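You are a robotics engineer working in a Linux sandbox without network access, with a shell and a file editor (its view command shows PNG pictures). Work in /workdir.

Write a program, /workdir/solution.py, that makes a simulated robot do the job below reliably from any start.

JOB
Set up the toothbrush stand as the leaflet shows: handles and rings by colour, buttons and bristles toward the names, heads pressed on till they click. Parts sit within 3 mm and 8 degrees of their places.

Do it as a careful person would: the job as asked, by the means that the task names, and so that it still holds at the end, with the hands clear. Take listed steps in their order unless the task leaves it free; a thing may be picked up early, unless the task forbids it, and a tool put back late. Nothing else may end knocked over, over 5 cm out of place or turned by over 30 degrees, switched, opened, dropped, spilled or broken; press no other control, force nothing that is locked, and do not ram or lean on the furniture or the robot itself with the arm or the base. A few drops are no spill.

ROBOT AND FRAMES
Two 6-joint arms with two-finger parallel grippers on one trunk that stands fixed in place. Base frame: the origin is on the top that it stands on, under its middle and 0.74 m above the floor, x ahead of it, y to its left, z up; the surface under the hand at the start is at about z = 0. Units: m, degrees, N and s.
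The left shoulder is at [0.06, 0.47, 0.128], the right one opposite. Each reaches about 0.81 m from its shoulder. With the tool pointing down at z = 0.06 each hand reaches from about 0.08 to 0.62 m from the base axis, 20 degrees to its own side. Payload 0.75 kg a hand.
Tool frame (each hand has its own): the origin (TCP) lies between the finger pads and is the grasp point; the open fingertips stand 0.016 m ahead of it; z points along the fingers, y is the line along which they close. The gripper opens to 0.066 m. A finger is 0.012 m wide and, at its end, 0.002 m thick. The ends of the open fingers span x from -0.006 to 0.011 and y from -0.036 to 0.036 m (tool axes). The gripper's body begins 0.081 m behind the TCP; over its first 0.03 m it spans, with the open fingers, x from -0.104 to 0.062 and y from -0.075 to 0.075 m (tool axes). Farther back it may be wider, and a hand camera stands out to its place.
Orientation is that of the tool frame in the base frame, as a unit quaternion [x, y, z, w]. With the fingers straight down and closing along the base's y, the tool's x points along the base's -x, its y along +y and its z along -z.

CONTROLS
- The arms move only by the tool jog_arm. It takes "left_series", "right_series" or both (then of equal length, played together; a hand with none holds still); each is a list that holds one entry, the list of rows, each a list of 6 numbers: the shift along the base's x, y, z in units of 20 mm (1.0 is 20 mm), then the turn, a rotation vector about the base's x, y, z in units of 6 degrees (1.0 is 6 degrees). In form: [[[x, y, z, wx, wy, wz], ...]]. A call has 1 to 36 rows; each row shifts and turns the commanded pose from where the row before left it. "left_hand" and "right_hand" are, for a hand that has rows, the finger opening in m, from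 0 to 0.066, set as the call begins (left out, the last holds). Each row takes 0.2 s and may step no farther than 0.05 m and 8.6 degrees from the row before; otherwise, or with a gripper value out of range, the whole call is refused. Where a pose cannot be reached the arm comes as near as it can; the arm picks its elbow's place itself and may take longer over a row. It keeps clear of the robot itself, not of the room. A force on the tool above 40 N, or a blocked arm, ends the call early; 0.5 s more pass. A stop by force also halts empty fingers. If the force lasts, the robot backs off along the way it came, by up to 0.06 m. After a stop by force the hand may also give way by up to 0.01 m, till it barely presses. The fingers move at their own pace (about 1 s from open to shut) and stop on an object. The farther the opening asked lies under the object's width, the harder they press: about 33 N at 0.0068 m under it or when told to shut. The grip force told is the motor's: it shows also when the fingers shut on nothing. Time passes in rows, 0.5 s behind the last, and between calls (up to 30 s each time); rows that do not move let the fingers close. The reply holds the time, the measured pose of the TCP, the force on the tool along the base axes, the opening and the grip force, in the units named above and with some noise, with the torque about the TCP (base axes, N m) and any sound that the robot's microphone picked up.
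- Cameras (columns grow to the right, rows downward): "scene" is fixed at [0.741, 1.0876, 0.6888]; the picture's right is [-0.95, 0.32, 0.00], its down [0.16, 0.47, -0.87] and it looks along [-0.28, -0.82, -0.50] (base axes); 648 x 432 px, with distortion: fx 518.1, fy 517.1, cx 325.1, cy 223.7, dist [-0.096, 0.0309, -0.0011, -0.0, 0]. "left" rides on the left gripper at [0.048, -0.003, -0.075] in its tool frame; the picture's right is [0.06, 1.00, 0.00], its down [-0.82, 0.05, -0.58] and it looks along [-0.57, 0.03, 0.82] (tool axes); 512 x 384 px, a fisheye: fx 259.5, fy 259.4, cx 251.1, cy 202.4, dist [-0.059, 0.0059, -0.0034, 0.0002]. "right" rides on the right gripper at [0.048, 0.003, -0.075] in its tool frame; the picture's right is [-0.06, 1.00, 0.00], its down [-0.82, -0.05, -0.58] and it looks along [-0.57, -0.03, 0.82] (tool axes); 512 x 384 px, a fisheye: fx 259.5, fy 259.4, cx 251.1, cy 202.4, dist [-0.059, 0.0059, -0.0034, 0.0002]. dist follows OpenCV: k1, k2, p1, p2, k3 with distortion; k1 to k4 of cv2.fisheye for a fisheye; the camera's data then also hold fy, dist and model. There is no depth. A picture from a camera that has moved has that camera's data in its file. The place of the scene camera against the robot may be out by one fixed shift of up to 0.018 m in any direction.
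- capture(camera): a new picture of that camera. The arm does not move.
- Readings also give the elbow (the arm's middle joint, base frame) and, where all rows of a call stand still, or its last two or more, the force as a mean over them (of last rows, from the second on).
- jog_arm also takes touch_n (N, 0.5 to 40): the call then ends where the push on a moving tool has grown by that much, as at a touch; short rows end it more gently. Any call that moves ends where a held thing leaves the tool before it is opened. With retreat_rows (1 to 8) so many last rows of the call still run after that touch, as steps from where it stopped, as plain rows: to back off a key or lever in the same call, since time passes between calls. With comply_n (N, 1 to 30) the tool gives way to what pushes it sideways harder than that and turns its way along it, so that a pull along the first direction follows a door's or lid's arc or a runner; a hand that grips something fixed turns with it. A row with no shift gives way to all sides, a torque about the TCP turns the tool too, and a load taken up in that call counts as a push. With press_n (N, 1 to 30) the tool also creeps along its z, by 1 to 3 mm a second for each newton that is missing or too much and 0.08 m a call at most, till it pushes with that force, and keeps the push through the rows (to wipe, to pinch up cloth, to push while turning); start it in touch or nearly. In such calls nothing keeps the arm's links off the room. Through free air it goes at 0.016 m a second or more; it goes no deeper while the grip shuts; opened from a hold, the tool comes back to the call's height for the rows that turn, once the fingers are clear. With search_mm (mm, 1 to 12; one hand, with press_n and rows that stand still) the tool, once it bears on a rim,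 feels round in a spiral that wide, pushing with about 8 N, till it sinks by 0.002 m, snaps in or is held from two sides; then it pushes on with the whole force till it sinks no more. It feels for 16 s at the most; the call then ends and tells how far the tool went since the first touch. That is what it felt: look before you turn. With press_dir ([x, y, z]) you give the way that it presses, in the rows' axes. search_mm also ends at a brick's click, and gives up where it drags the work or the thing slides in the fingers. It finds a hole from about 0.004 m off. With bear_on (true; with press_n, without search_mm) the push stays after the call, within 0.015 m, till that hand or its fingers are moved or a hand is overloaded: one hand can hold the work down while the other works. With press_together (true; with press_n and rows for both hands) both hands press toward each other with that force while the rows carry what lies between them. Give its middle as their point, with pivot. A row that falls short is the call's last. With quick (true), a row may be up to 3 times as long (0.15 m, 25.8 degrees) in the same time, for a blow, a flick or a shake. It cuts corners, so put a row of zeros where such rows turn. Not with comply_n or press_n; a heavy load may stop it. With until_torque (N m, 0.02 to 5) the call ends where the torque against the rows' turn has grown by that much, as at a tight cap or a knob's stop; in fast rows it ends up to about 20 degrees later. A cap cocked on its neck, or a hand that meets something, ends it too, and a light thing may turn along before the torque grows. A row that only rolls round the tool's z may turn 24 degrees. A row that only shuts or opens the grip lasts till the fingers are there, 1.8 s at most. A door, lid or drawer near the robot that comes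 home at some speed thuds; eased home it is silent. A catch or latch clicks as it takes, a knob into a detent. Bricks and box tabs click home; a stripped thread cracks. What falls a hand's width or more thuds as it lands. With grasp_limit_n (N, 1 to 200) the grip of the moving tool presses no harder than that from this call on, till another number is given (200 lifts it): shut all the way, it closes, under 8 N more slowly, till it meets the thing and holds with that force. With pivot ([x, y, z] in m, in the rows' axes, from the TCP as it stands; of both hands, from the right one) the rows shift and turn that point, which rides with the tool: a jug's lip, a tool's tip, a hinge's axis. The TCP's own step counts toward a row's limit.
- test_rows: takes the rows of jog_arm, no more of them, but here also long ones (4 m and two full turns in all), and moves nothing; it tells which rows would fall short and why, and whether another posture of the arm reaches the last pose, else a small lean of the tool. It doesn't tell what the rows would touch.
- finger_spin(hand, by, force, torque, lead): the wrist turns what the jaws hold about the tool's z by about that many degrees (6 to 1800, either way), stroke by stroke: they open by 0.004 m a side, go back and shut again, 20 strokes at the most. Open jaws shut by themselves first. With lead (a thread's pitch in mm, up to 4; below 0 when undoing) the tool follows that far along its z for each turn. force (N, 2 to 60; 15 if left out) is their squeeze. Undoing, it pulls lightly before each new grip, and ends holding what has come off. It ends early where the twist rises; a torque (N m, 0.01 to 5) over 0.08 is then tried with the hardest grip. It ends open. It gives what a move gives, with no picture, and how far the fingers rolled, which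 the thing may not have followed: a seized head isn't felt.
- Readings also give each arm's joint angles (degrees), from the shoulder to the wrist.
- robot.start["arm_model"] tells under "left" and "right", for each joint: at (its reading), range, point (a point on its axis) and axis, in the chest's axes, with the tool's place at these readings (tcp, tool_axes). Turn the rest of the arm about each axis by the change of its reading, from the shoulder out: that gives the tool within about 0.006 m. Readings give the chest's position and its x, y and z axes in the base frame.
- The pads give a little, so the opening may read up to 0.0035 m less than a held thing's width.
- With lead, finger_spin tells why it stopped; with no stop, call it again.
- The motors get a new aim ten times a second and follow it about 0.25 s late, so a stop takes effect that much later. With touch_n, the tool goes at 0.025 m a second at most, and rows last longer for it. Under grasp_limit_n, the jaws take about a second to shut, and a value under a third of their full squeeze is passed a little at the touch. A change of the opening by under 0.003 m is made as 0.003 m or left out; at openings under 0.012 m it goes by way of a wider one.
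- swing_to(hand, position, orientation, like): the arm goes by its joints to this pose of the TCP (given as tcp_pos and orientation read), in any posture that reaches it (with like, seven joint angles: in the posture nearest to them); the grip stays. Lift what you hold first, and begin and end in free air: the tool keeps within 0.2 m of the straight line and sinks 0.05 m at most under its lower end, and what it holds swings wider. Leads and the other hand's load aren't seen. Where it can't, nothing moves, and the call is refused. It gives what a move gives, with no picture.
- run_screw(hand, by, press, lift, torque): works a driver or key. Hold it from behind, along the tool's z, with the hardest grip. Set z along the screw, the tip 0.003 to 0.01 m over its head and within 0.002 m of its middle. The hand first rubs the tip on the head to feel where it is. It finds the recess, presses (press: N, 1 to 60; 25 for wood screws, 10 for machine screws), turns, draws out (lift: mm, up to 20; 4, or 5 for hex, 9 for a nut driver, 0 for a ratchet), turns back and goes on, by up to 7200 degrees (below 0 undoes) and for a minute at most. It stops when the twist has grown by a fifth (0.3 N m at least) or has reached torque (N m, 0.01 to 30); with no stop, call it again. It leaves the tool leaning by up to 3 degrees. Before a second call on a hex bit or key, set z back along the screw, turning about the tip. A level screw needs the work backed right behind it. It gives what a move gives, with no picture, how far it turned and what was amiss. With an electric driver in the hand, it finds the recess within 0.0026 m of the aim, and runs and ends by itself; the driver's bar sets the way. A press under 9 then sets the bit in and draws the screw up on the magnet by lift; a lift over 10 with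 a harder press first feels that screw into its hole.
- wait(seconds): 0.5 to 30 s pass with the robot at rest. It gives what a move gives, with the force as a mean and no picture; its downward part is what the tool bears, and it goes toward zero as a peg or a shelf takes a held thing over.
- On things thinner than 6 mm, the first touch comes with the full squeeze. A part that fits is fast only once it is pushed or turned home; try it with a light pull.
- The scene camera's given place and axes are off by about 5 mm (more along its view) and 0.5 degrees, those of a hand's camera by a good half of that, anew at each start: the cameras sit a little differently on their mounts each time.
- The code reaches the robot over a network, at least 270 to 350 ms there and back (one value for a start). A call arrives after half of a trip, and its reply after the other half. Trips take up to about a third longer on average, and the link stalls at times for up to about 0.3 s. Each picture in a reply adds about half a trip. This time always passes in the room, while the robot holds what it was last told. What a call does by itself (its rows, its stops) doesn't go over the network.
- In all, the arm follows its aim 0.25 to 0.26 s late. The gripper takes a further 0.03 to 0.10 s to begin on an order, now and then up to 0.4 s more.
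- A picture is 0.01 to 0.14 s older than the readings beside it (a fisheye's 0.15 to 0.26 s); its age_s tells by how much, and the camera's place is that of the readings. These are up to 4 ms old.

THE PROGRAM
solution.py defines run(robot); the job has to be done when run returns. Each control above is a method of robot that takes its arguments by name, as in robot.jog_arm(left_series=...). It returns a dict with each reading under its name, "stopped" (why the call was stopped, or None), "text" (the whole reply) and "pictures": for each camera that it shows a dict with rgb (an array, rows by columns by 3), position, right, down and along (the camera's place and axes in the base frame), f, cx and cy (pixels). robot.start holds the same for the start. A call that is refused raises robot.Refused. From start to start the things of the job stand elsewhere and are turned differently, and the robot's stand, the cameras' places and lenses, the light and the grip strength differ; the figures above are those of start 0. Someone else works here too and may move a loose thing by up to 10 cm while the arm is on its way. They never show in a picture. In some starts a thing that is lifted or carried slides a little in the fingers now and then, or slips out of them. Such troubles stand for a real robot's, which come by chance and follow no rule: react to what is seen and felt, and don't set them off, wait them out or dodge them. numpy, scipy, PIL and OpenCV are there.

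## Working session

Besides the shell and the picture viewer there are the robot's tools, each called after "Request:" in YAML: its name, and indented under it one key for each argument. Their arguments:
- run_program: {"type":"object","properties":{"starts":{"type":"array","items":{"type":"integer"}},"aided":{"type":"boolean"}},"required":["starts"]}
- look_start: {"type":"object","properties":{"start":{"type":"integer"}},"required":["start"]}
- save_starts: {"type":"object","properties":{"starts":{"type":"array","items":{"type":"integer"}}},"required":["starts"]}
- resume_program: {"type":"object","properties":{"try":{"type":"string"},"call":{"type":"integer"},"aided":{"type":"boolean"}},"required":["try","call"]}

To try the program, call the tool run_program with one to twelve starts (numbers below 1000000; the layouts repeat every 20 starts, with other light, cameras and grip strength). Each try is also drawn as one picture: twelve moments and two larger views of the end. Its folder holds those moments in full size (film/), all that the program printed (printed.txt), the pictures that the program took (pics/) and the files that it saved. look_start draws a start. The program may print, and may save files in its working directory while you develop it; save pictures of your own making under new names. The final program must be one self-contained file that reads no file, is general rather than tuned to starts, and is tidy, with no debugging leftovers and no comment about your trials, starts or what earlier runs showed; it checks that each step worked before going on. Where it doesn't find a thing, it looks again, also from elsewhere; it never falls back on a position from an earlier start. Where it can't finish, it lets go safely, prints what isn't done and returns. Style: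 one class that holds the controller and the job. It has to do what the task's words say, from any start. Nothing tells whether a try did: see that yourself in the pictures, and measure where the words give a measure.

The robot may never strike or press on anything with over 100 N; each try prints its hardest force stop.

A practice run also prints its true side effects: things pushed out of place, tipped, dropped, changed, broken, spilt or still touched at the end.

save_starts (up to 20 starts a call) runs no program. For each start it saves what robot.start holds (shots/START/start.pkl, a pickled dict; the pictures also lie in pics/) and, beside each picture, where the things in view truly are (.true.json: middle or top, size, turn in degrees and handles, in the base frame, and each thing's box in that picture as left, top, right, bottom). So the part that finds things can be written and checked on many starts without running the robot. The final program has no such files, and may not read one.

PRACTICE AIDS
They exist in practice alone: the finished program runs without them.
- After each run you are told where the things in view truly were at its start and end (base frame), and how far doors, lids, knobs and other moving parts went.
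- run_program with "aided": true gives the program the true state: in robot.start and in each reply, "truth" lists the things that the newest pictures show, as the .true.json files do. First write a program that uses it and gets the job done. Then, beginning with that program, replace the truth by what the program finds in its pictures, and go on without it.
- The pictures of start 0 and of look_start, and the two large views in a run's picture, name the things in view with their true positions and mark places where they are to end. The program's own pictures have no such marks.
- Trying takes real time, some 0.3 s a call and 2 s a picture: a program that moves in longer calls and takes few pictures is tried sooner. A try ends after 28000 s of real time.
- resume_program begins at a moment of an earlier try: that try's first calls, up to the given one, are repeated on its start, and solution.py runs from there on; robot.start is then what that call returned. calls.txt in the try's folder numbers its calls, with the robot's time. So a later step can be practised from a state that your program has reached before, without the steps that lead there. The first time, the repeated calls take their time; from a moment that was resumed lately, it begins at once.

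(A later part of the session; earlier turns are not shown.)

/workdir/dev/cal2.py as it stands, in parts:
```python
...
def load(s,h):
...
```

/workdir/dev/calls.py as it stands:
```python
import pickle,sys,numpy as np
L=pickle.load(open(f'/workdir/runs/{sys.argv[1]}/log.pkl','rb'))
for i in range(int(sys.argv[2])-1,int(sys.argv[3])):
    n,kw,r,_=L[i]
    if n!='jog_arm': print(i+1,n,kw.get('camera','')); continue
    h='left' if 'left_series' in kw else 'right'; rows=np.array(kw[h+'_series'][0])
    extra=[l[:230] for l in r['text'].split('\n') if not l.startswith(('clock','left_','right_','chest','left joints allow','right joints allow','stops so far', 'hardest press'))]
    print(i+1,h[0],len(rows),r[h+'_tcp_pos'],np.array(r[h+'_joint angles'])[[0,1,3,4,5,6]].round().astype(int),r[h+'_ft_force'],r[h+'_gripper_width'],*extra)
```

Request:
run_program:
  starts: [222,224,225,228,231,240,242,244,245,246]
  aided: true

```text
start 222: the program ran to its end; ended at 2400 s after 822 calls; force stops 0; side effects: none; picture: runs/044_start222/film.png
truly, at the start (base frame, m): toothbrush stand middle [0.122, -0.047, 0.015], turned 83.0 degrees; teal brush handle middle [0.026, -0.284, 0.08], turned 79.0 degrees; teal marker ring middle [0.12, 0.241, 0.008], turned 13.0 degrees; blue brush handle middle [0.146, -0.278, 0.08], turned 102.0 degrees; blue marker ring middle [-0.074, 0.089, 0.004], turned -154.0 degrees; pink marker ring middle [0.269, 0.089, 0.004], turned 45.0 degrees; yellow brush handle middle [0.086, -0.281, 0.08], turned 109.0 degrees; yellow marker ring middle [0.063, 0.257, 0.016], turned -53.0 degrees; green rinse cup middle [0.273, 0.291, 0.038], turned -41.0 degrees; fresh brush head middle [0.174, 0.344, 0.052], turned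 98.0 degrees; fresh brush head middle [0.115, 0.335, 0.052], turned 98.0 degrees; fresh brush head middle [0.055, 0.327, 0.052], turned 98.0 degrees; fresh brush head middle [-0.004, 0.319, 0.052], turned 98.0 degrees; peg board middle [0.087, 0.303, 0.014], turned 98.0 degrees; handle block middle [0.056, -0.282, 0.012], turned 93.0 degrees
truly, at the end (base frame, m): toothbrush stand middle [0.122, -0.047, 0.015], turned 83.0 degrees; teal brush handle middle [0.107, -0.171, 0.084], turned 84.0 degrees; teal marker ring middle [0.106, -0.171, 0.132], turned -52.0 degrees; blue brush handle middle [0.114, -0.117, 0.084], turned 86.0 degrees; blue marker ring middle [0.113, -0.117, 0.132], turned -130.0 degrees; pink brush handle middle [0.12, -0.063, 0.084], turned 83.0 degrees; pink marker ring middle [0.12, -0.063, 0.132], turned 36.0 degrees; yellow brush handle middle [0.126, -0.008, 0.084], turned 85.0 degrees; yellow marker ring middle [0.127, -0.008, 0.132], turned 51.0 degrees; green rinse cup middle [0.135, 0.064, 0.048], turned -142.0 degrees; fresh brush head middle [0.128, -0.008, 0.178], turned 81.0 degrees; fresh brush head middle [0.109, -0.172, 0.179], turned 81.0 degrees; fresh brush head middle [0.116, -0.117, 0.178], turned 84.0 degrees; fresh brush head middle [0.122, -0.063, 0.178], turned 84.0 degrees
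822 224 2082s 247MB []

start 224: the program ran to its end; ended at 2492 s after 806 calls; force stops 0; side effects: none; picture: runs/044_start224/film.png
truly, at the start (base frame, m): toothbrush stand middle [0.113, -0.04, 0.015], turned 85.0 degrees; teal brush handle middle [0.106, -0.281, 0.08], turned 70.0 degrees; teal marker ring middle [0.156, 0.179, 0.004], turned 143.0 degrees; blue brush handle middle [0.225, -0.294, 0.08], turned 93.0 degrees; blue marker ring middle [-0.042, 0.288, 0.008], turned 81.0 degrees; pink brush handle middle [0.046, -0.275, 0.08], turned 78.0 degrees; pink marker ring middle [0.208, 0.232, 0.016], turned 0.0 degrees; yellow brush handle middle [0.165, -0.288, 0.08], turned 100.0 degrees; yellow marker ring middle [0.045, 0.186, 0.004], turned 73.0 degrees; green rinse cup middle [0.231, 0.166, 0.038], turned 105.0 degrees; fresh brush head middle [0.188, 0.313, 0.052], turned 86.0 degrees; fresh brush head middle [0.128, 0.317, 0.052], turned 86.0 degrees; fresh brush head middle [0.069, 0.321, 0.052], turned 86.0 degrees; fresh brush head middle [0.009, 0.325, 0.052], turned 86.0 degrees; peg board middle [0.094, 0.291, 0.014], turned 86.0 degrees; handle block middle [0.136, -0.284, 0.012], turned 84.0 degrees
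truly, at the end (base frame, m): toothbrush stand middle [0.113, -0.04, 0.015], turned 85.0 degrees; teal brush handle middle [0.102, -0.165, 0.084], turned 82.0 degrees; teal marker ring middle [0.103, -0.165, 0.132], turned 73.0 degrees; blue brush handle middle [0.107, -0.11, 0.084], turned 84.0 degrees; blue marker ring middle [0.107, -0.109, 0.132], turned 53.0 degrees; pink brush handle middle [0.112, -0.056, 0.084], turned 86.0 degrees; pink marker ring middle [0.113, -0.056, 0.132], turned -102.0 degrees; yellow brush handle middle [0.116, 0.0, 0.084], turned 85.0 degrees; yellow marker ring middle [0.115, -0.001, 0.132], turned 118.0 degrees; green rinse cup middle [0.122, 0.072, 0.048], turned -113.0 degrees; fresh brush head middle [0.105, -0.165, 0.178], turned 85.0 degrees; fresh brush head middle [0.109, -0.11, 0.179], turned 86.0 degrees; fresh brush head middle [0.115, -0.056, 0.178], turned 86.0 degrees; fresh brush head middle [0.118, -0.001, 0.178], turned 84.0 degrees
806 217 2102s 286MB ['no way to handle the blue ring']

start 225: the program ran to its end; ended at 1735 s after 658 calls; force stops 0; side effects: sonic blue ring is still touched; picture: runs/044_start225/film.png
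truly, at the start (base frame, m): toothbrush stand middle [0.462, 0.003, 0.015], turned 149.0 degrees; teal brush handle middle [0.379, -0.323, 0.08], turned 77.0 degrees; teal marker ring middle [0.487, 0.211, 0.016], turned 65.0 degrees; blue brush handle middle [0.499, -0.322, 0.08], turned 100.0 degrees; blue marker ring middle [0.307, 0.158, 0.009], turned -131.0 degrees; pink brush handle middle [0.319, -0.324, 0.08], turned 85.0 degrees; pink marker ring middle [0.614, 0.239, 0.004], turned 119.0 degrees; yellow brush handle middle [0.439, -0.322, 0.08], turned 107.0 degrees; yellow marker ring middle [0.386, 0.171, 0.016], turned 134.0 degrees; green rinse cup middle [0.413, 0.329, 0.038], turned -70.0 degrees; fresh brush head middle [0.53, 0.245, 0.052], turned 90.0 degrees; fresh brush head middle [0.47, 0.245, 0.052], turned 90.0 degrees; fresh brush head middle [0.41, 0.244, 0.052], turned 90.0 degrees; fresh brush head middle [0.35, 0.244, 0.052], turned 90.0 degrees; leaflet middle [0.169, -0.036, 0.133], turned 91.0 degrees; handle block middle [0.409, -0.323, 0.012], turned 91.0 degrees
truly, at the end (base frame, m): toothbrush stand middle [0.462, 0.003, 0.015], turned 149.0 degrees; teal brush handle middle [0.57, -0.061, 0.084], turned 147.0 degrees; teal marker ring middle [0.57, -0.061, 0.132], turned -32.0 degrees; blue brush handle middle [0.522, -0.033, 0.084], turned 158.0 degrees; blue marker ring middle [0.523, -0.036, 0.184], turned -66.0 degrees; pink brush handle middle [0.474, -0.005, 0.084], turned 146.0 degrees; pink marker ring middle [0.614, 0.239, 0.004], turned 119.0 degrees; yellow brush handle middle [0.428, 0.023, 0.084], turned 148.0 degrees; yellow marker ring middle [0.387, 0.171, 0.016], turned 134.0 degrees; fresh brush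 head middle [0.532, 0.245, 0.052], turned 90.0 degrees; fresh brush head middle [0.472, 0.244, 0.052], turned 90.0 degrees; fresh brush head middle [0.412, 0.244, 0.052], turned 90.0 degrees; fresh brush head middle [0.352, 0.244, 0.052], turned 90.0 degrees; peg board middle [0.44, 0.216, 0.014], turned 90.0 degrees; leaflet middle [0.169, -0.036, 0.133], turned 91.0 degrees; handle block middle [0.406, -0.323, 0.012], turned 91.0 degrees
aborted
658 178 1794s 289MB ['the right arm was stopped: stopped in ro', 'something is not where it was', 'something is not where it was', 'the blue ring does not go in', 'the blue ring does not go in', 'no way to handle the blue ring']

start 228: the program ran to its end; ended at 2616 s after 884 calls; force stops 0; side effects: none; picture: runs/044_start228/film.png
truly, at the start (base frame, m): toothbrush stand middle [0.188, -0.037, 0.015], turned -101.0 degrees; teal brush handle middle [0.296, 0.233, 0.08], turned -114.0 degrees; teal marker ring middle [0.066, -0.123, 0.004], turned 64.0 degrees; blue brush handle middle [0.178, 0.254, 0.08], turned -91.0 degrees; blue marker ring middle [0.275, -0.23, 0.004], turned 18.0 degrees; pink brush handle middle [0.355, 0.223, 0.08], turned -106.0 degrees; pink marker ring middle [0.022, -0.203, 0.004], turned 101.0 degrees; yellow brush handle middle [0.237, 0.244, 0.08], turned -84.0 degrees; yellow marker ring middle [0.05, -0.164, 0.004], turned 159.0 degrees; green rinse cup middle [0.312, -0.433, 0.038], turned -56.0 degrees; fresh brush head middle [0.058, -0.333, 0.052], turned -90.0 degrees; fresh brush head middle [0.118, -0.333, 0.052], turned -90.0 degrees; fresh brush head middle [0.178, -0.333, 0.052], turned -90.0 degrees; fresh brush head middle [0.238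, -0.333, 0.052], turned -90.0 degrees; handle block middle [0.267, 0.239, 0.012], turned -100.0 degrees; peg board middle [0.15, -0.305, 0.014], turned -90.0 degrees
truly, at the end (base frame, m): toothbrush stand middle [0.188, -0.037, 0.015], turned -101.0 degrees; teal brush handle middle [0.212, 0.086, 0.084], turned -101.0 degrees; teal marker ring middle [0.212, 0.087, 0.132], turned 102.0 degrees; blue brush handle middle [0.202, 0.032, 0.084], turned -103.0 degrees; blue marker ring middle [0.203, 0.033, 0.132], turned -148.0 degrees; pink brush handle middle [0.19, -0.021, 0.084], turned -101.0 degrees; pink marker ring middle [0.19, -0.021, 0.132], turned -129.0 degrees; yellow brush handle middle [0.18, -0.076, 0.084], turned -102.0 degrees; yellow marker ring middle [0.18, -0.076, 0.132], turned 87.0 degrees; green rinse cup middle [0.165, -0.147, 0.048], turned 33.0 degrees; fresh brush head middle [0.178, -0.076, 0.178], turned -101.0 degrees; fresh brush head middle [0.188, -0.021, 0.178], turned -101.0 degrees; fresh brush head middle [0.21, 0.087, 0.178], turned -102.0 degrees; fresh brush head middle [0.2, 0.033, 0.178], turned -102.0 degrees
884 250 2195s 277MB ['the left arm was stopped: stopped in row', 'the yellow handle has moved in the finge', 'the yellow handle slipped out']

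start 231: the program ran to its end; ended at 2217 s after 756 calls; force stops 0; side effects: none; picture: runs/044_start231/film.png
truly, at the start (base frame, m): toothbrush stand middle [0.171, -0.017, 0.015], turned -96.0 degrees; teal brush handle middle [0.174, 0.231, 0.08], turned -122.0 degrees; teal marker ring middle [0.12, -0.278, 0.016], turned -90.0 degrees; blue brush handle middle [0.06, 0.268, 0.08], turned -99.0 degrees; blue marker ring middle [0.27, -0.091, 0.004], turned -166.0 degrees; pink brush handle middle [0.231, 0.212, 0.08], turned -114.0 degrees; pink marker ring middle [0.174, -0.223, 0.004], turned -54.0 degrees; yellow brush handle middle [0.117, 0.25, 0.08], turned -92.0 degrees; yellow marker ring middle [0.299, -0.204, 0.004], turned 170.0 degrees; green rinse cup middle [0.242, -0.455, 0.038], turned 162.0 degrees; fresh brush head middle [0.058, -0.333, 0.052], turned -90.0 degrees; fresh brush head middle [0.118, -0.333, 0.052], turned -90.0 degrees; fresh brush head middle [0.178, -0.333, 0.052], turned -90.0 degrees; fresh brush head middle [0.238, -0.333, 0.052], turned -90.0 degrees; handle block middle [0.146, 0.24, 0.012], turned -108.0 degrees; peg board middle [0.15, -0.305, 0.014], turned -90.0 degrees
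truly, at the end (base frame, m): toothbrush stand middle [0.171, -0.016, 0.015], turned -96.0 degrees; teal brush handle middle [0.183, 0.108, 0.084], turned -95.0 degrees; teal marker ring middle [0.183, 0.107, 0.132], turned 24.0 degrees; blue brush handle middle [0.179, 0.054, 0.084], turned -94.0 degrees; blue marker ring middle [0.178, 0.054, 0.132], turned 95.0 degrees; pink brush handle middle [0.172, -0.001, 0.084], turned -95.0 degrees; pink marker ring middle [0.172, -0.001, 0.132], turned -37.0 degrees; yellow brush handle middle [0.167, -0.056, 0.084], turned -97.0 degrees; yellow marker ring middle [0.167, -0.056, 0.132], turned 83.0 degrees; green rinse cup middle [0.159, -0.128, 0.048], turned 88.0 degrees; fresh brush head middle [0.176, 0.054, 0.178], turned -95.0 degrees; fresh brush head middle [0.164, -0.056, 0.178], turned -95.0 degrees; fresh brush head middle [0.181, 0.108, 0.178], turned -95.0 degrees; fresh brush head middle [0.17, -0.001, 0.178], turned -98.0 degrees
756 203 1908s 256MB []

start 240: the program ran to its end; ended at 2433 s after 894 calls; force stops 0; side effects: none; picture: runs/044_start240/film.png
truly, at the start (base frame, m): toothbrush stand middle [0.45, -0.105, 0.015], turned 69.0 degrees; teal brush handle middle [0.364, -0.315, 0.08], turned 76.0 degrees; teal marker ring middle [0.569, 0.119, 0.004], turned -133.0 degrees; blue brush handle middle [0.484, -0.314, 0.08], turned 99.0 degrees; blue marker ring middle [0.354, 0.192, 0.016], turned -147.0 degrees; pink brush handle middle [0.304, -0.316, 0.08], turned 84.0 degrees; pink marker ring middle [0.64, 0.149, 0.004], turned -26.0 degrees; yellow brush handle middle [0.424, -0.315, 0.08], turned 106.0 degrees; yellow marker ring middle [0.463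, 0.192, 0.016], turned 122.0 degrees; green rinse cup middle [0.453, 0.344, 0.038], turned -28.0 degrees; fresh brush head middle [0.553, 0.261, 0.052], turned 95.0 degrees; fresh brush head middle [0.494, 0.255, 0.052], turned 95.0 degrees; fresh brush head middle [0.434, 0.25, 0.052], turned 95.0 degrees; fresh brush head middle [0.374, 0.245, 0.052], turned 95.0 degrees; leaflet middle [0.177, 0.051, 0.133], turned 96.0 degrees; blue clamp collar middle [0.38, 0.95, 0.012], turned 90.0 degrees
truly, at the end (base frame, m): toothbrush stand middle [0.45, -0.105, 0.015], turned 69.0 degrees; teal brush handle middle [0.406, -0.222, 0.084], turned 69.0 degrees; teal marker ring middle [0.406, -0.222, 0.132], turned 15.0 degrees; blue brush handle middle [0.424, -0.17, 0.084], turned 69.0 degrees; blue marker ring middle [0.424, -0.17, 0.132], turned 48.0 degrees; pink brush handle middle [0.445, -0.12, 0.084], turned 68.0 degrees; pink marker ring middle [0.445, -0.12, 0.132], turned -75.0 degrees; yellow brush handle middle [0.465, -0.067, 0.084], turned 69.0 degrees; yellow marker ring middle [0.465, -0.067, 0.132], turned 8.0 degrees; green rinse cup middle [0.49, 0.0, 0.048], turned -158.0 degrees; fresh brush head middle [0.408, -0.223, 0.178], turned 69.0 degrees; fresh brush head middle [0.426, -0.171, 0.178], turned 69.0 degrees; fresh brush head middle [0.447, -0.12, 0.178], turned 69.0 degrees; fresh brush head middle [0.467, -0.068, 0.178], turned 69.0 degrees
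894 254 2059s 265MB []

start 242: the program ran to its end; ended at 2148 s after 741 calls; force stops 0; side effects: none; picture: runs/044_start242/film.png
truly, at the start (base frame, m): toothbrush stand middle [0.122, -0.047, 0.015], turned 83.0 degrees; teal brush handle middle [0.026, -0.284, 0.08], turned 79.0 degrees; teal marker ring middle [0.12, 0.241, 0.008], turned 13.0 degrees; blue brush handle middle [0.146, -0.278, 0.08], turned 102.0 degrees; pink brush handle middle [-0.034, -0.287, 0.08], turned 87.0 degrees; pink marker ring middle [0.269, 0.089, 0.004], turned 45.0 degrees; yellow brush handle middle [0.086, -0.281, 0.08], turned 109.0 degrees; green rinse cup middle [0.273, 0.291, 0.038], turned -41.0 degrees; fresh brush head middle [0.174, 0.344, 0.052], turned 98.0 degrees; fresh brush head middle [0.115, 0.335, 0.052], turned 98.0 degrees; fresh brush head middle [0.055, 0.327, 0.052], turned 98.0 degrees; fresh brush head middle [-0.004, 0.319, 0.052], turned 98.0 degrees; peg board middle [0.087, 0.303, 0.014], turned 98.0 degrees; handle block middle [0.056, -0.282, 0.012], turned 93.0 degrees
truly, at the end (base frame, m): toothbrush stand middle [0.122, -0.047, 0.015], turned 83.0 degrees; teal brush handle middle [0.106, -0.171, 0.084], turned 84.0 degrees; teal marker ring middle [0.106, -0.171, 0.132], turned -115.0 degrees; blue brush handle middle [0.114, -0.116, 0.084], turned 81.0 degrees; blue marker ring middle [0.114, -0.115, 0.132], turned -125.0 degrees; pink brush handle middle [0.12, -0.062, 0.084], turned 82.0 degrees; pink marker ring middle [0.12, -0.062, 0.132], turned -59.0 degrees; yellow brush handle middle [0.127, -0.007, 0.084], turned 83.0 degrees; yellow marker ring middle [0.127, -0.007, 0.132],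 turned -139.0 degrees; green rinse cup middle [0.135, 0.064, 0.048], turned -142.0 degrees; fresh brush head middle [0.108, -0.171, 0.179], turned 83.0 degrees; fresh brush head middle [0.123, -0.062, 0.178], turned 86.0 degrees; fresh brush head middle [0.116, -0.116, 0.178], turned 84.0 degrees; fresh brush head middle [0.129, -0.007, 0.178], turned 83.0 degrees
741 205 1916s 244MB []

start 244: the program ran to its end; ended at 17 s after 7 calls; force stops 0; side effects: none; picture: runs/044_start244/film.png
truly, at the start (base frame, m): toothbrush stand middle [0.113, -0.04, 0.015], turned 85.0 degrees; teal brush handle middle [0.106, -0.281, 0.08], turned 70.0 degrees; teal marker ring middle [0.156, 0.179, 0.004], turned 143.0 degrees; blue brush handle middle [0.225, -0.294, 0.08], turned 93.0 degrees; blue marker ring middle [-0.042, 0.287, 0.008], turned 81.0 degrees; pink brush handle middle [0.046, -0.275, 0.08], turned 78.0 degrees; pink marker ring middle [0.208, 0.232, 0.016], turned 0.0 degrees; yellow brush handle middle [0.166, -0.288, 0.08], turned 100.0 degrees; yellow marker ring middle [0.045, 0.186, 0.004], turned 73.0 degrees; green rinse cup middle [0.231, 0.166, 0.038], turned 105.0 degrees; fresh brush head middle [0.188, 0.313, 0.052], turned 86.0 degrees; fresh brush head middle [0.128, 0.317, 0.052], turned 86.0 degrees; fresh brush head middle [0.068, 0.321, 0.052], turned 86.0 degrees; fresh brush head middle [0.009, 0.325, 0.052], turned 86.0 degrees; peg board middle [0.094, 0.291, 0.014], turned 86.0 degrees; handle block middle [0.136, -0.284, 0.012], turned 84.0 degrees
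truly, at the end (base frame, m): toothbrush stand middle [0.113, -0.04, 0.015], turned 85.0 degrees; teal brush handle middle [0.106, -0.281, 0.08], turned 70.0 degrees; teal marker ring middle [0.156, 0.179, 0.004], turned 143.0 degrees; blue brush handle middle [0.225, -0.294, 0.08], turned 93.0 degrees; blue marker ring middle [-0.042, 0.287, 0.008], turned 81.0 degrees; pink brush handle middle [0.046, -0.275, 0.08], turned 78.0 degrees; pink marker ring middle [0.208, 0.232, 0.016], turned 0.0 degrees; yellow brush handle middle [0.166, -0.288, 0.08], turned 100.0 degrees; yellow marker ring middle [0.045, 0.186, 0.004], turned 73.0 degrees; green rinse cup middle [0.231, 0.166, 0.038], turned 105.0 degrees; fresh brush head middle [0.188, 0.313, 0.052], turned 86.0 degrees; fresh brush head middle [0.128, 0.317, 0.052], turned 86.0 degrees; fresh brush head middle [0.068, 0.321, 0.052], turned 86.0 degrees; fresh brush head middle [0.009, 0.325, 0.052], turned 86.0 degrees; peg board middle [0.094, 0.291, 0.014], turned 86.0 degrees
Nothing is done: the stand cannot be found.
7 0 9s 134MB ['the right arm did not arrive', 'the right arm did not arrive', 'the right arm did not arrive', 'the right arm did not arrive']

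start 245: the program ran to its end; ended at 2489 s after 877 calls; force stops 0; side effects: none; picture: runs/044_start245/film.png
truly, at the start (base frame, m): toothbrush stand middle [0.462, 0.004, 0.015], turned 149.0 degrees; teal brush handle middle [0.379, -0.323, 0.08], turned 77.0 degrees; teal marker ring middle [0.486, 0.211, 0.016], turned 65.0 degrees; blue brush handle middle [0.499, -0.321, 0.08], turned 100.0 degrees; blue marker ring middle [0.307, 0.158, 0.009], turned -131.0 degrees; pink brush handle middle [0.319, -0.324, 0.08], turned 85.0 degrees; pink marker ring middle [0.614, 0.239, 0.004], turned 119.0 degrees; yellow brush handle middle [0.439, -0.322, 0.08], turned 107.0 degrees; yellow marker ring middle [0.386, 0.171, 0.016], turned 134.0 degrees; green rinse cup middle [0.413, 0.329, 0.038], turned -70.0 degrees; fresh brush head middle [0.53, 0.245, 0.052], turned 90.0 degrees; fresh brush head middle [0.47, 0.245, 0.052], turned 90.0 degrees; fresh brush head middle [0.41, 0.244, 0.052], turned 90.0 degrees; fresh brush head middle [0.35, 0.244, 0.052], turned 90.0 degrees; peg board middle [0.438, 0.217, 0.014], turned 90.0 degrees; leaflet middle [0.169, -0.036, 0.133], turned 91.0 degrees
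truly, at the end (base frame, m): toothbrush stand middle [0.462, 0.004, 0.015], turned 149.0 degrees; teal brush handle middle [0.569, -0.062, 0.084], turned 149.0 degrees; teal marker ring middle [0.57, -0.061, 0.132], turned -136.0 degrees; blue brush handle middle [0.522, -0.033, 0.084], turned 149.0 degrees; blue marker ring middle [0.522, -0.032, 0.132], turned -78.0 degrees; pink brush handle middle [0.475, -0.005, 0.084], turned 143.0 degrees; pink marker ring middle [0.476, -0.005, 0.132], turned 180.0 degrees; yellow brush handle middle [0.427, 0.024, 0.084], turned 150.0 degrees; yellow marker ring middle [0.428, 0.025, 0.132], turned 26.0 degrees; green rinse cup middle [0.366, 0.061, 0.048], turned -52.0 degrees; fresh brush head middle [0.428, 0.026, 0.178], turned 150.0 degrees; fresh brush head middle [0.476, -0.003, 0.178], turned 149.0 degrees; fresh brush head middle [0.57, -0.06, 0.178], turned 150.0 degrees; fresh brush head middle [0.523, -0.031, 0.178], turned 150.0 degrees
877 248 2100s 251MB []

start 246: the program ran to its end; ended at 2046 s after 698 calls; force stops 0; side effects: none; picture: runs/044_start246/film.png
truly, at the start (base frame, m): toothbrush stand middle [0.218, -0.054, 0.015], turned -56.0 degrees; teal brush handle middle [0.088, -0.316, 0.08], turned 51.0 degrees; teal marker ring middle [0.185, 0.173, 0.016], turned 138.0 degrees; blue brush handle middle [0.197, -0.367, 0.08], turned 74.0 degrees; blue marker ring middle [0.025, 0.075, 0.004], turned -56.0 degrees; pink brush handle middle [0.034, -0.291, 0.08], turned 59.0 degrees; pink marker ring middle [0.277, 0.142, 0.004], turned -165.0 degrees; yellow brush handle middle [0.143, -0.342, 0.08], turned 81.0 degrees; yellow marker ring middle [0.103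, 0.201, 0.016], turned 51.0 degrees; green rinse cup middle [0.122, 0.326, 0.038], turned -179.0 degrees; fresh brush head middle [0.224, 0.241, 0.052], turned 90.0 degrees; fresh brush head middle [0.164, 0.241, 0.052], turned 90.0 degrees; fresh brush head middle [0.104, 0.24, 0.052], turned 90.0 degrees; fresh brush head middle [0.044, 0.24, 0.052], turned 90.0 degrees; peg board middle [0.132, 0.213, 0.014], turned 90.0 degrees; handle block middle [0.115, -0.329, 0.012], turned 65.0 degrees
truly, at the end (base frame, m): toothbrush stand middle [0.218, -0.054, 0.015], turned -56.0 degrees; teal brush handle middle [0.148, 0.049, 0.084], turned -55.0 degrees; teal marker ring middle [0.148, 0.05, 0.132], turned 0.0 degrees; blue brush handle middle [0.179, 0.003, 0.084], turned -57.0 degrees; blue marker ring middle [0.179, 0.004, 0.132], turned -164.0 degrees; pink brush handle middle [0.21, -0.041, 0.084], turned -54.0 degrees; pink marker ring middle [0.209, -0.041, 0.132], turned -125.0 degrees; yellow brush handle middle [0.24, -0.088, 0.084], turned -60.0 degrees; yellow marker ring middle [0.24, -0.087, 0.132], turned -122.0 degrees; green rinse cup middle [0.28, -0.148, 0.048], turned -178.0 degrees; fresh brush head middle [0.238, -0.089, 0.178], turned -52.0 degrees; fresh brush head middle [0.147, 0.048, 0.179], turned -57.0 degrees; fresh brush head middle [0.178, 0.002, 0.178], turned -57.0 degrees; fresh brush head middle [0.208, -0.042, 0.178], turned -55.0 degrees
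698 200 1779s 263MB ['something is not where it was']
```

```bash
cd /workdir; python dev/calls.py 044_start244 1 7; python - <<'E'
import pickle,numpy as np
L=pickle.load(open('/workdir/runs/044_start244/log.pkl','rb'))
for i in (2,3,4): print(np.round(L[i][1].get('right_series'),2).sum(1), L[i][2]['right_orientation'])
print(L[3][2]['text'])
E
```

```text
1 l 6 [0.2974, 0.2954, 0.3358] [ 36  -8  78   0 111  36] [-0.1, -0.2, 0.3] 0.0661
2 l 3 [0.2974, 0.2954, 0.3358] [ 36  -8  78   0 111  36] [0.8, -0.6, -0.1] 0.0661
3 r 6 [0.2864, 0.0082, 0.2147] [ 65  51  10   0 120  64] [0.2, 0.8, 2.2] 0.0661
4 r 16 [0.2894, 0.013, 0.3202] [ 65  44   2   0 114  64] [0.0, -0.5, -4.1] 0.0661
5 r 8 [0.2922, 0.018, 0.3449] [ 65  42   2   0 110  64] [1.1, 0.0, -4.0] 0.0661
6 r 9 [0.2949, 0.024, 0.3721] [ 65  40   2   0 106  64] [-0.6, 0.1, -5.0] 0.0661
7 r 9 [0.2969, 0.0288, 0.3954] [ 64  39   2   0 102  64] [-0.2, -0.4, -4.7] 0.0661
[[0. 0. 0. 0. 0. 0.]] [-0.005, 1.0, -0.01, -0.005]
[[-0.13 -0.27  5.68  3.82 -1.83 -0.01]] [-0.004, 0.986, 0.151, 0.073]
[[ 0.06  0.08  1.22  1.47 -0.69  0.  ]] [-0.004, 0.975, 0.199, 0.096]
clock: 9.4
left_tcp_pos: [0.2974, 0.2954, 0.3358]
left_orientation: [0.001, 1.0, 0.005, -0.007]
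left_ft_force: [0.1, -1.7, -0.4]
left_mean force: [0.67, -0.74, 0.61]
left_ft_torque: [0.01, -0.01, 0.05]
left_gripper_width: 0.0661
left_finger_force: 0.0
left_joint angles: [36.4, -8.2, 0.0, 78.2, 0.0, 111.0, 36.2]
left_elbow: [0.0731, 0.4601, 0.4329]
right_tcp_pos: [0.2894, 0.013, 0.3202]
right_orientation: [-0.004, 0.986, 0.151, 0.073]
right_ft_force: [0.0, -0.5, -4.1]
right_mean force: [0.1, 0.63, -3.57]
right_ft_torque: [-0.13, 0.06, -0.04]
right_gripper_width: 0.0661
right_finger_force: 0.0
right_joint angles: [64.6, 44.3, 0.0, 1.9, 0.1, 114.5, 64.1]
right_elbow: [0.1678, -0.242, 0.301]
right joints allow a turn about the tool's z of: [110.0, -240.0]
chest position: [-0.0, -0.0, 0.128]
chest axes: [[1.0, 0.0, 0.0], [0.0, 1.0, 0.0], [0.0, 0.0, 1.0]]
```

```bash
cd /workdir; grep -n "SETBACK\|plan \|in_place\|TEXT" runs/044_start225/trace.txt | cut -c1-260 | head -40;  grep -n "SETBACK\|TEXT" runs/044_start228/trace.txt | cut -c1-260 | head
```

```text
50:   in_place thand False [324.2  -3.5   0.3 -70.9] 2 e[-3,-1,0]y1
51:   plan thand right final pitch 60 w 0.028 worth 0.80
58:   plan thand* right final pitch 59 w None worth 0.92
91:   in_place thand True [ 0.5  0.2  0.  -2.2] 2 e[0,-3,0]y-1
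105:   in_place bhand False [289.6  -4.    0.1 -50.1] 2 e[-3,-2,0]y-2
106:   plan bhand right final pitch 30 w 0.028 worth 0.66
112:   TEXT 170 ['stopped in row 15 (right hand): the held thing left the tool; the commanded pose is now the measured one']
113:SETBACK 170 the right arm was stopped: stopped in row 15 (right hand): the held thing left the tool; the commanded pose is now the measured one
120:SETBACK 178 something is not where it was
128:   in_place bhand False [301.7   3.9  72.   30. ] 0 e[-40,-3,12]y95t72/108
129:   plan bhand right relay [ 0.53 -0.55] pitch 90 w 0.028 worth 0.34
136:   plan bhand* right relay [ 0.54 -0.53] pitch 90 w None worth 0.70
143:   TEXT 209 ['heard: thud']
147:SETBACK 213 something is not where it was
158:   in_place bhand False [443.1   3.8  90.7  50.7] 0 e[-5,-4,0]y88t91/91
159:   plan bhand right relay [ 0.54 -0.53] pitch 60 w 0.028 worth 0.96
166:   plan bhand* right relay [ 0.52 -0.53] pitch 60 w None worth 0.70
175:   in_place bhand False [496.1  -9.8   0.   96.1] 2 e[-3,-3,0]y-0
176:   plan bhand right final pitch 30 w 0.028 worth 1.74
183:   plan bhand* right final pitch 31 w None worth 1.29
208:   in_place bhand False [ 0.2 -0.2  0.3  5.9] 3 e[0,-2,0]y-1
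209:   plan bhand right final pitch 45 w 0.028 worth 1.75
216:   plan bhand* right final pitch 45 w None worth 1.17
226:   in_place bhand True [ 0.5 -0.2  0.1  2.7] 3 e[1,-2,0]y0
230:   in_place phand False [356.4  -3.4   0.1 -61.4] 2 e[-3,-1,1]y2
231:   plan phand right final pitch 30 w 0.028 worth 1.42
238:   plan phand* right final pitch 30 w None worth 1.10
255:   in_place phand True [ 0.6 -0.4  0.3 -1.1] 3 e[1,-1,0]y1
259:   in_place yhand False [347.1  -4.    0.1 -42.1] 3 e[0,-3,0]y-1
260:   plan yhand right final pitch 30 w 0.028 worth 1.42
267:   plan yhand* right final pitch 30 w None worth 1.10
283:   in_place yhand True [ 0.1 -1.7  0.3 -1.8] 3 e[1,-1,-1]y-1
290:   in_place tring False [ 285.1 -116.5    0.5    0. ] 0 e[1,-2,0]
291:   plan tring left relay [ 0.38 -0.1 ] pitch 30 w 0.018 worth 1.02
298:   plan tring* left relay [ 0.38 -0.1 ] pitch 31 w None worth 0.70
309:   in_place tring False [ 192.2 -128.6    0.3    0. ] 0 e[-1,-1,0]
310:   plan tring right final pitch 40 w 0.018 worth 1.32
317:   plan tring* right final pitch 41 w None worth 1.10
331:   in_place tring True [0. 0. 0. 0.] 0 e[0,-3,1]
342:   in_place bring False [ 286.3 -121.6   49.9    0. ] 0 e[0,0,0]t50/50
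113:   TEXT 131 ['stopped in row 15 (left hand): the held thing left the tool; the commanded pose is now the measured one']
114:SETBACK 131 the left arm was stopped: stopped in row 15 (left hand): the held thing left the tool; the commanded pose is now the measured one
169:SETBACK 226 the yellow handle has moved in the fingers
191:SETBACK 267 the yellow handle slipped out
437:   TEXT 593 ['heard: snap']
498:   TEXT 688 ['heard: snap']
534:   TEXT 732 ['heard: snap']
595:   TEXT 820 ['heard: snap']
```

```bash
cd /workdir; python - <<'E'
import pickle,glob,numpy as np
rows=[]
for f in glob.glob('shots/*/start.pkl'):
    s=pickle.load(open(f,'rb')); n=int(f.split('/')[1])
    for h in ('left','right'): rows.append([n,n%20,h=='right']+[s[h+'_joint angles'][i] for i in (0,1,3,4,5,6)]+[1000*x for x in s[h+'_tcp_pos']])
R=np.array(rows,float); print(len(R)); np.set_printoptions(suppress=True,linewidth=150)
print(R[np.argsort(R[:,5])[:14]].round()); print(R.min(0).round(),R.max(0).round())
E
sed -n 104,226p runs/044_start225/trace.txt | cut -c1-220
```

```text
120
[[  51.   11.    0.   64.   49.   14.    0.  118.   64.  287.   -7.  214.]
 [1002.    2.    1.   57.   48.   15.    0.  118.   56.  350.  -28.  214.]
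 [  16.   16.    0.   64.   45.   23.    0.  114.   64.  287.   -4.  215.]
 [   2.    2.    1.   64.   41.   30.    0.  111.   64.  287.   -2.  214.]
 [  10.   10.    1.   56.   41.   30.    0.  110.   56.  348.  -38.  215.]
 [  41.    1.    0.   56.   40.   31.    0.  110.   56.  350.   40.  216.]
 [  50.   10.    1.   64.   40.   32.    0.  110.   63.  286.   -4.  215.]
 [  44.    4.    1.   56.   40.   32.    0.  110.   55.  348.  -40.  215.]
 [   4.    4.    1.   64.   37.   36.    0.  108.   63.  286.  -10.  215.]
 [  46.    6.    1.   56.   37.   36.    0.  108.   55.  348.  -47.  216.]
 [1010.   10.    1.   64.   35.   41.    0.  106.   63.  286.  -18.  215.]
 [1004.    4.    1.   55.   34.   42.    0.  105.   55.  346.  -56.  215.]
 [  42.    2.    1.   55.   32.   46.    0.  104.   54.  345.  -62.  214.]
 [  45.    5.    1.   55.   31.   47.    0.  103.   54.  344.  -66.  216.]]
[   0.    0.    0.  -60.  -25.   14.   -0.   85.  -60.  192. -624.  201.] [1019.   19.    1.   64.   49.  106.    0.  118.   64.  406.  736.  345.]
   #50 r bloc:F bhand:F(0.29,1.00,0.83,43,2)e[-3,-2,0]y-2 bhand:+1~1.6
   in_place bhand False [289.6  -4.    0.1 -50.1] 2 e[-3,-2,0]y-2
   plan bhand right final pitch 30 w 0.028 worth 0.66
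158 [407s] pick bhand 
   #51 r stan:F(0.36,1.00,1.00,83,0)e[1,-2,0]y-0 bhand:F(0.73,0.84,0.88,120,8)e[-3,-2,0]y-2
   #52 r stan:F(0.31,1.00,1.00,78,1)e[1,-2,0]y-0 bhand:F(0.65,0.86,0.80,107,8)e[-3,-2,0]y-2
   #53 r stan:F(0.26,1.00,1.00,68,0)e[1,-2,0]y-0 bhand:F(0.39,1.00,0.84,94,5)e[-3,-2,0]y-2 yhand:F
   shut 0.0261 32.5
   TEXT 170 ['stopped in row 15 (right hand): the held thing left the tool; the commanded pose is now the measured one']
SETBACK 170 the right arm was stopped: stopped in row 15 (right hand): the held thing left the tool; the commanded pose is now the measured one
170 [432s] recover
172 [434s] bring bhand
   find bhand True 1 score 0.84 [ 0.468 -0.324  0.038] e[-33,-5,13]y-86t90/108
174 [437s] study bhand
   #55 r stan:F(0.65,0.97,0.98,166,1)e[1,-2,0]y-0 bhand:T(0.52,0.91,0.26,35,-1)e[-39,-4,16]y-87t88/108
   #56 r bhand:G(0.62,0.76,0.25,42,-1)e[-39,-4,16]y-87t88/108
SETBACK 178 something is not where it was
178 [446s] recover
178 [446s] bring bhand
   find bhand True 1 score 0.88 [ 0.5   -0.354  0.014] e[-4,-12,-11]y-68t90/108
178 [446s] study bhand
   #57 r bhand:T(0.76,0.94,0.26,46,-1)e[-4,-12,-11]y-68t90/108
   #58 r bhand:T(0.65,0.79,0.32,49,-1)e[-4,-12,-11]y-68t90/108
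   find bhand True 2 score 0.86 [ 0.604 -0.325  0.013] e[-42,-2,11]y95t72/108
   in_place bhand False [301.7   3.9  72.   30. ] 0 e[-40,-3,12]y95t72/108
   plan bhand right relay [ 0.53 -0.55] pitch 90 w 0.028 worth 0.34
182 [455s] pick bhand 
   #59 r stan:F(0.66,1.00,0.97,164,5)e[0,-2,0]y-0 boar:T bhand:T(0.64,1.00,0.51,64,-1)e[-40,-3,12]y95t72/108 yhand:T
   #60 r bhand:T(0.64,1.00,0.41,61,-1)e[-40,-3,12]y94t72/108 yhand:F yhand:+1~2.2
   #61 r bhand:T(0.64,1.00,0.36,62,-1)e[-40,-3,12]y94t72/108 yhand:F yhand:-0~2.1
   shut 0.0265 32.9
   #62 r stan:F(0.23,0.97,0.98,55,6)e[0,-2,0]y-0 bhand*:G(0.60,0.97,0.42,70,-1)e[-41,-3,12]y94t72/109q0.30/0.35 yhand:F
   plan bhand* right relay [ 0.54 -0.53] pitch 90 w None worth 0.70
196 [481s] set_down bhand* 
   #63 r stan:T(0.25,0.69,0.70,39,-1)e[0,-2,0]y-0 bhand*:G(0.60,0.98,0.31,53,-1)e[-3,-2,41]y106t3/177q0.13/0.30
   #64 l bloc:F bhand*:G(0.80,0.68,0.48,39,-1)e[-3,-2,41]y106t3/177q0.47/0.47 yhand:F
   #65 l bhand*:G(0.68,0.88,0.46,32,-1)e[-3,-2,41]y106t3/177q0.45/0.50
   touched [ 0.  -0.6]
208 [519s] let_go bhand*  
   TEXT 209 ['heard: thud']
   #66 r
211 [523s] study bhand
   #67 r stan:F(0.53,0.73,0.83,90,4)e[0,-2,0]y-0 bloc:F bhand:G(0.66,0.20)e[-62,-49,61]y-72t0/91 yhand:F
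SETBACK 213 something is not where it was
213 [525s] recover
213 [525s] bring bhand
   find bhand True 1 score 0.83 [ 0.56  -0.491  0.014] e[27,8,1]y-91t90/91
213 [526s] study bhand
   #68 r bhand:F(0.68,0.86,0.95,154,6)e[40,10,1]y-92t89/91
   #69 r bhand:T(0.64,0.99,0.39,61,-1)e[40,10,1]y-92t89/91
   #70 r stan:F(0.66,0.90,0.90,111,3)e[0,-2,0]y-0 bloc:T bhand:T(0.73,1.00,0.46,91,-1)e[40,10,1]y-92t89/91
   #71 r bhand:T(0.58,0.97,0.50,60,-1)e[40,10,1]y-92t89/91
   #72 r bhand:T(0.94,1.00,0.51,95,-1)e[40,10,1]y-92t89/91
   find bhand True 5 score 0.90 [ 0.665 -0.453  0.014] e[-6,-5,1]y89t90/91
   in_place bhand False [443.1   3.8  90.7  50.7] 0 e[-5,-4,0]y88t91/91
   plan bhand right relay [ 0.54 -0.53] pitch 60 w 0.028 worth 0.96
223 [546s] pick bhand 
   #73 r bhand:F(1.00,1.00,0.74,130,1)e[-5,-4,0]y88t91/91
   #74 r bhand:F(1.00,1.00,0.74,139,3)e[-4,-4,0]y88t91/91
   #75 r bhand:F(0.85,1.00,0.77,143,1)e[-4,-4,0]y88t91/91
   shut 0.0257 33.1
   #76 r bhand*:F(0.69,1.00,0.72,118,3)e[-5,-4,0]y89t91/91q0.70/0.00
   plan bhand* right relay [ 0.52 -0.53] pitch 60 w None worth 0.70
238 [567s] set_down bhand* 
   #77 r bloc:T bhand*:F(0.69,0.99,0.82,133,6)e[-4,-3,2]y155t3/3q0.69/0.73 yhand:F
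   #78 r stan:F(0.39,0.74,0.88,70,4)e[1,-2,0]y-0 bloc:T bhand*:F(0.69,0.99,0.83,135,2)e[-3,-3,2]y156q0.69/0.71 yhand:F
   touched [ 0.8 -1.2]
250 [591s] let_go bhand*  
   #79 r bloc:T bhand:F yhand:F bhand:-152~5.7
253 [595s] study bhand
   #80 r bloc:T bhand:F(0.66,1.00,0.99,101,10)e[-3,-3,0]y-0 yhand:F bhand:-4~2.2
   in_place bhand False [496.1  -9.8   0.   96.1] 2 e[-3,-3,0]y-0
   plan bhand right final pitch 30 w 0.028 worth 1.74
255 [600s] pick bhand 
   #81 r bloc:F bhand:F(0.82,0.88,0.94,135,16)e[-4,-3,0]y-0
   #82 r bloc:T bhand:F(1.00,0.90,0.83,151,3)e[-4,-3,0]y-0
   #83 r bhand:F(0.99,0.99,0.85,167,1)e[-4,-2,0]y-0
   shut 0.0269 33.0
   #84 r bhand*:F(0.81,1.00,0.96,170,10)e[-4,-2,1]y-1q0.86/0.00
   plan bhand* right final pitch 31 w None worth 1.29
271 [619s] fit_in bhand* 
   #85 r stan:F(0.45,1.00,1.00,143,1)e[1,-2,0]y-0 bloc:T bhand*:F(0.84,1.00,0.79,141,1)e[0,-2,0]y-1t18/18q0.76/0.00
   #86 r stan:F(0.21,1.00,0.99,77,2)e[1,-2,0]y-0 boar:F thand:F bhand*:F(0.87,0.80,0.75,133,1)e[1,-3,0]y-1q0.76/0.00
276 [634s] feel_in bhand* 
   #87 r stan:F(0.23,1.00,0.84,76,3)e[1,-2,0]y-0 boar:F bhand*:F()e[0,-3,0]y-6t3/2q0.44/0.70
   #88 l stan:F(0.33,1.00,1.00,108,2)e[1,-2,0]y-0 leaf:T bloc:T bhand*:F(0.53,0.97,0.93,67,2)e[0,-3,0]y-6t2/2q0.91/0.00
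      285 touch F0 aside [0.  1.5] above 18.2 lean 1.5 yaw 0.5 miss [0.  1.5 3.2] [3.3, 3.4, 1.3] 0.0265
      286 touch F0 aside [-0.2  2.1] above 24.5 lean 1.6 yaw 0.5 miss [-0.2  0.7 -0.5] [8.4, 10.9, -1.2] 0.0265
   #89 r stan:H(0.00,0.00)e[0,-2,0]y-0 boar:F thand:F bhand*:F(0.84,0.79,0.78,139,4)e[0,-2,0]y-6t2/2q0.77/0.00
      292 touch F0 aside [1.3 1.4] above 20.0 lean 1.4 yaw 0.5 miss [1.  1.8 5. ] [4.2, 4.8, 1.0] 0.0265
      293 touch F0 aside [1.8 2.4] above 27.0 lean 1.6 yaw -0.3 miss [0.5 1.  2. ] [-4.1, -4.8, -3.9] 0.0265
   #90 r stan:H(0.00,0.00)e[0,-2,0]y-0 boar:F thand:F bhand*:F(0.84,0.75,0.75,134,2)e[0,-3,1]y-6t1/2q0.73/0.00
      299 touch F0 aside [-0.5  1.1] above 15.5 lean 1.7 yaw 0.9 miss [0.3 0.8 0.5] [6.3, 7.1, 1.1] 0.0265
      300 touch F0 aside [-0.3  1.2] above 9.6 lean 1.7 yaw 0.8 miss [0.2 0.1 1.1] [6.3, 4.9, 0.4] 0.0265
      301 touch F0 aside [-0.   1.7] above 4.0 lean 1.4 yaw 1.8 miss [0.5 0.6 1.4] [3.7, 4.6, 1.0] 0.0265
      302 touch F0 aside [0.9 1.8] above 0.4 lean 1.7 yaw 1.3 miss [1.4 0.7 2.4] [-6.7, -8.7, 0.1] 0.0265
      303 touch F0 aside [0.8 1.5] above 0.9 lean 2.2 yaw 0.2 miss [1.3 0.4 2.9] [-0.9, -1.5, -1.6] 0.0265
303 [681s] press_home bhand*  
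      304 touch F0 aside [0.2 1.1] above 2.2 lean 2.2 yaw 0.1 miss [-0.4 -0.3  1.4] [-6.1, -8.2, -2.5] 0.0265
304 [682s] let_go bhand*   stan
   #91 r boar:F thand:F bhand:F
307 [687s] study bhand
   #92 r boar:F thand:F bhand:F(0.68,0.83,0.88,117,4)e[1,-2,-1]y-6
   #93 l stan:F(0.34,1.00,0.99,151,5)e[1,-2,0]y-1 bloc:F thand:F bhand:F(0.70,1.00,0.78,118,16)e[0,-2,0]y-1 bhand:+7~1.8 thand:-3~4.1
   in_place bhand False [ 0.2 -0.2  0.3  5.9] 3 e[0,-2,0]y-1
   plan bhand right final pitch 45 w 0.028 worth 1.75
312 [701s] pick bhand 
   #94 r boar:F thand:F bhand:F(0.50,0.91,0.82,83,4)e[0,-2,0]y-1
   #95 r boar:F thand:F bhand:F(0.64,1.00,0.86,119,2)e[0,-2,0]y-1
   #96 r stan:F(0.27,1.00,0.99,92,13)e[1,-2,0]y-0 boar:F thand:F bhand:F(0.73,0.99,0.76,125,11)e[0,-2,0]y-1
   shut 0.0261 32.5
   #97 r stan:F(0.29,1.00,0.99,112,5)e[0,-2,0]y-0 boar:F thand:F bhand*:F(0.57,1.00,0.80,118,5)e[0,-2,0]y-1q0.71/0.00
   plan bhand* right final pitch 45 w None worth 1.17
325 [727s] fit_in bhand* 
      326 touch F0 aside [1.3 0.9] above 0.4 lean 1.7 yaw 2.3 miss [ 0.7  0.9 -0.9] [5.2, 4.2, 0.6] 0.0261
326 [730s] press_home bhand*  
      327 touch F0 aside [1.3 0.9] above 0.4 lean 1.6 yaw 2.2 miss [-0.3  0.1  0. ] [7.1, 6.8, 0.5] 0.0261
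327 [732s] let_go bhand*   stan
   #98 r boar:F thand:F bhand:F
330 [739s] study bhand
   #99 r stan:F(0.40,1.00,0.99,144,13)e[1,-2,0]y-0 boar:F thand:F bhand:F(0.73,1.00,0.73,106,8)e[1,-2,0]y-0
   #100 l stan:F(0.29,1.00,0.99,121,2)e[1,-2,0]y-0 bloc:T thand:F bhand:F(0.41,1.00,0.94,61,7)e[1,-2,0]y0 bhand:+1~1.8 thand:+1~2.9
   in_place bhand True [ 0.5 -0.2  0.1  2.7] 3 e[1,-2,0]y0
```

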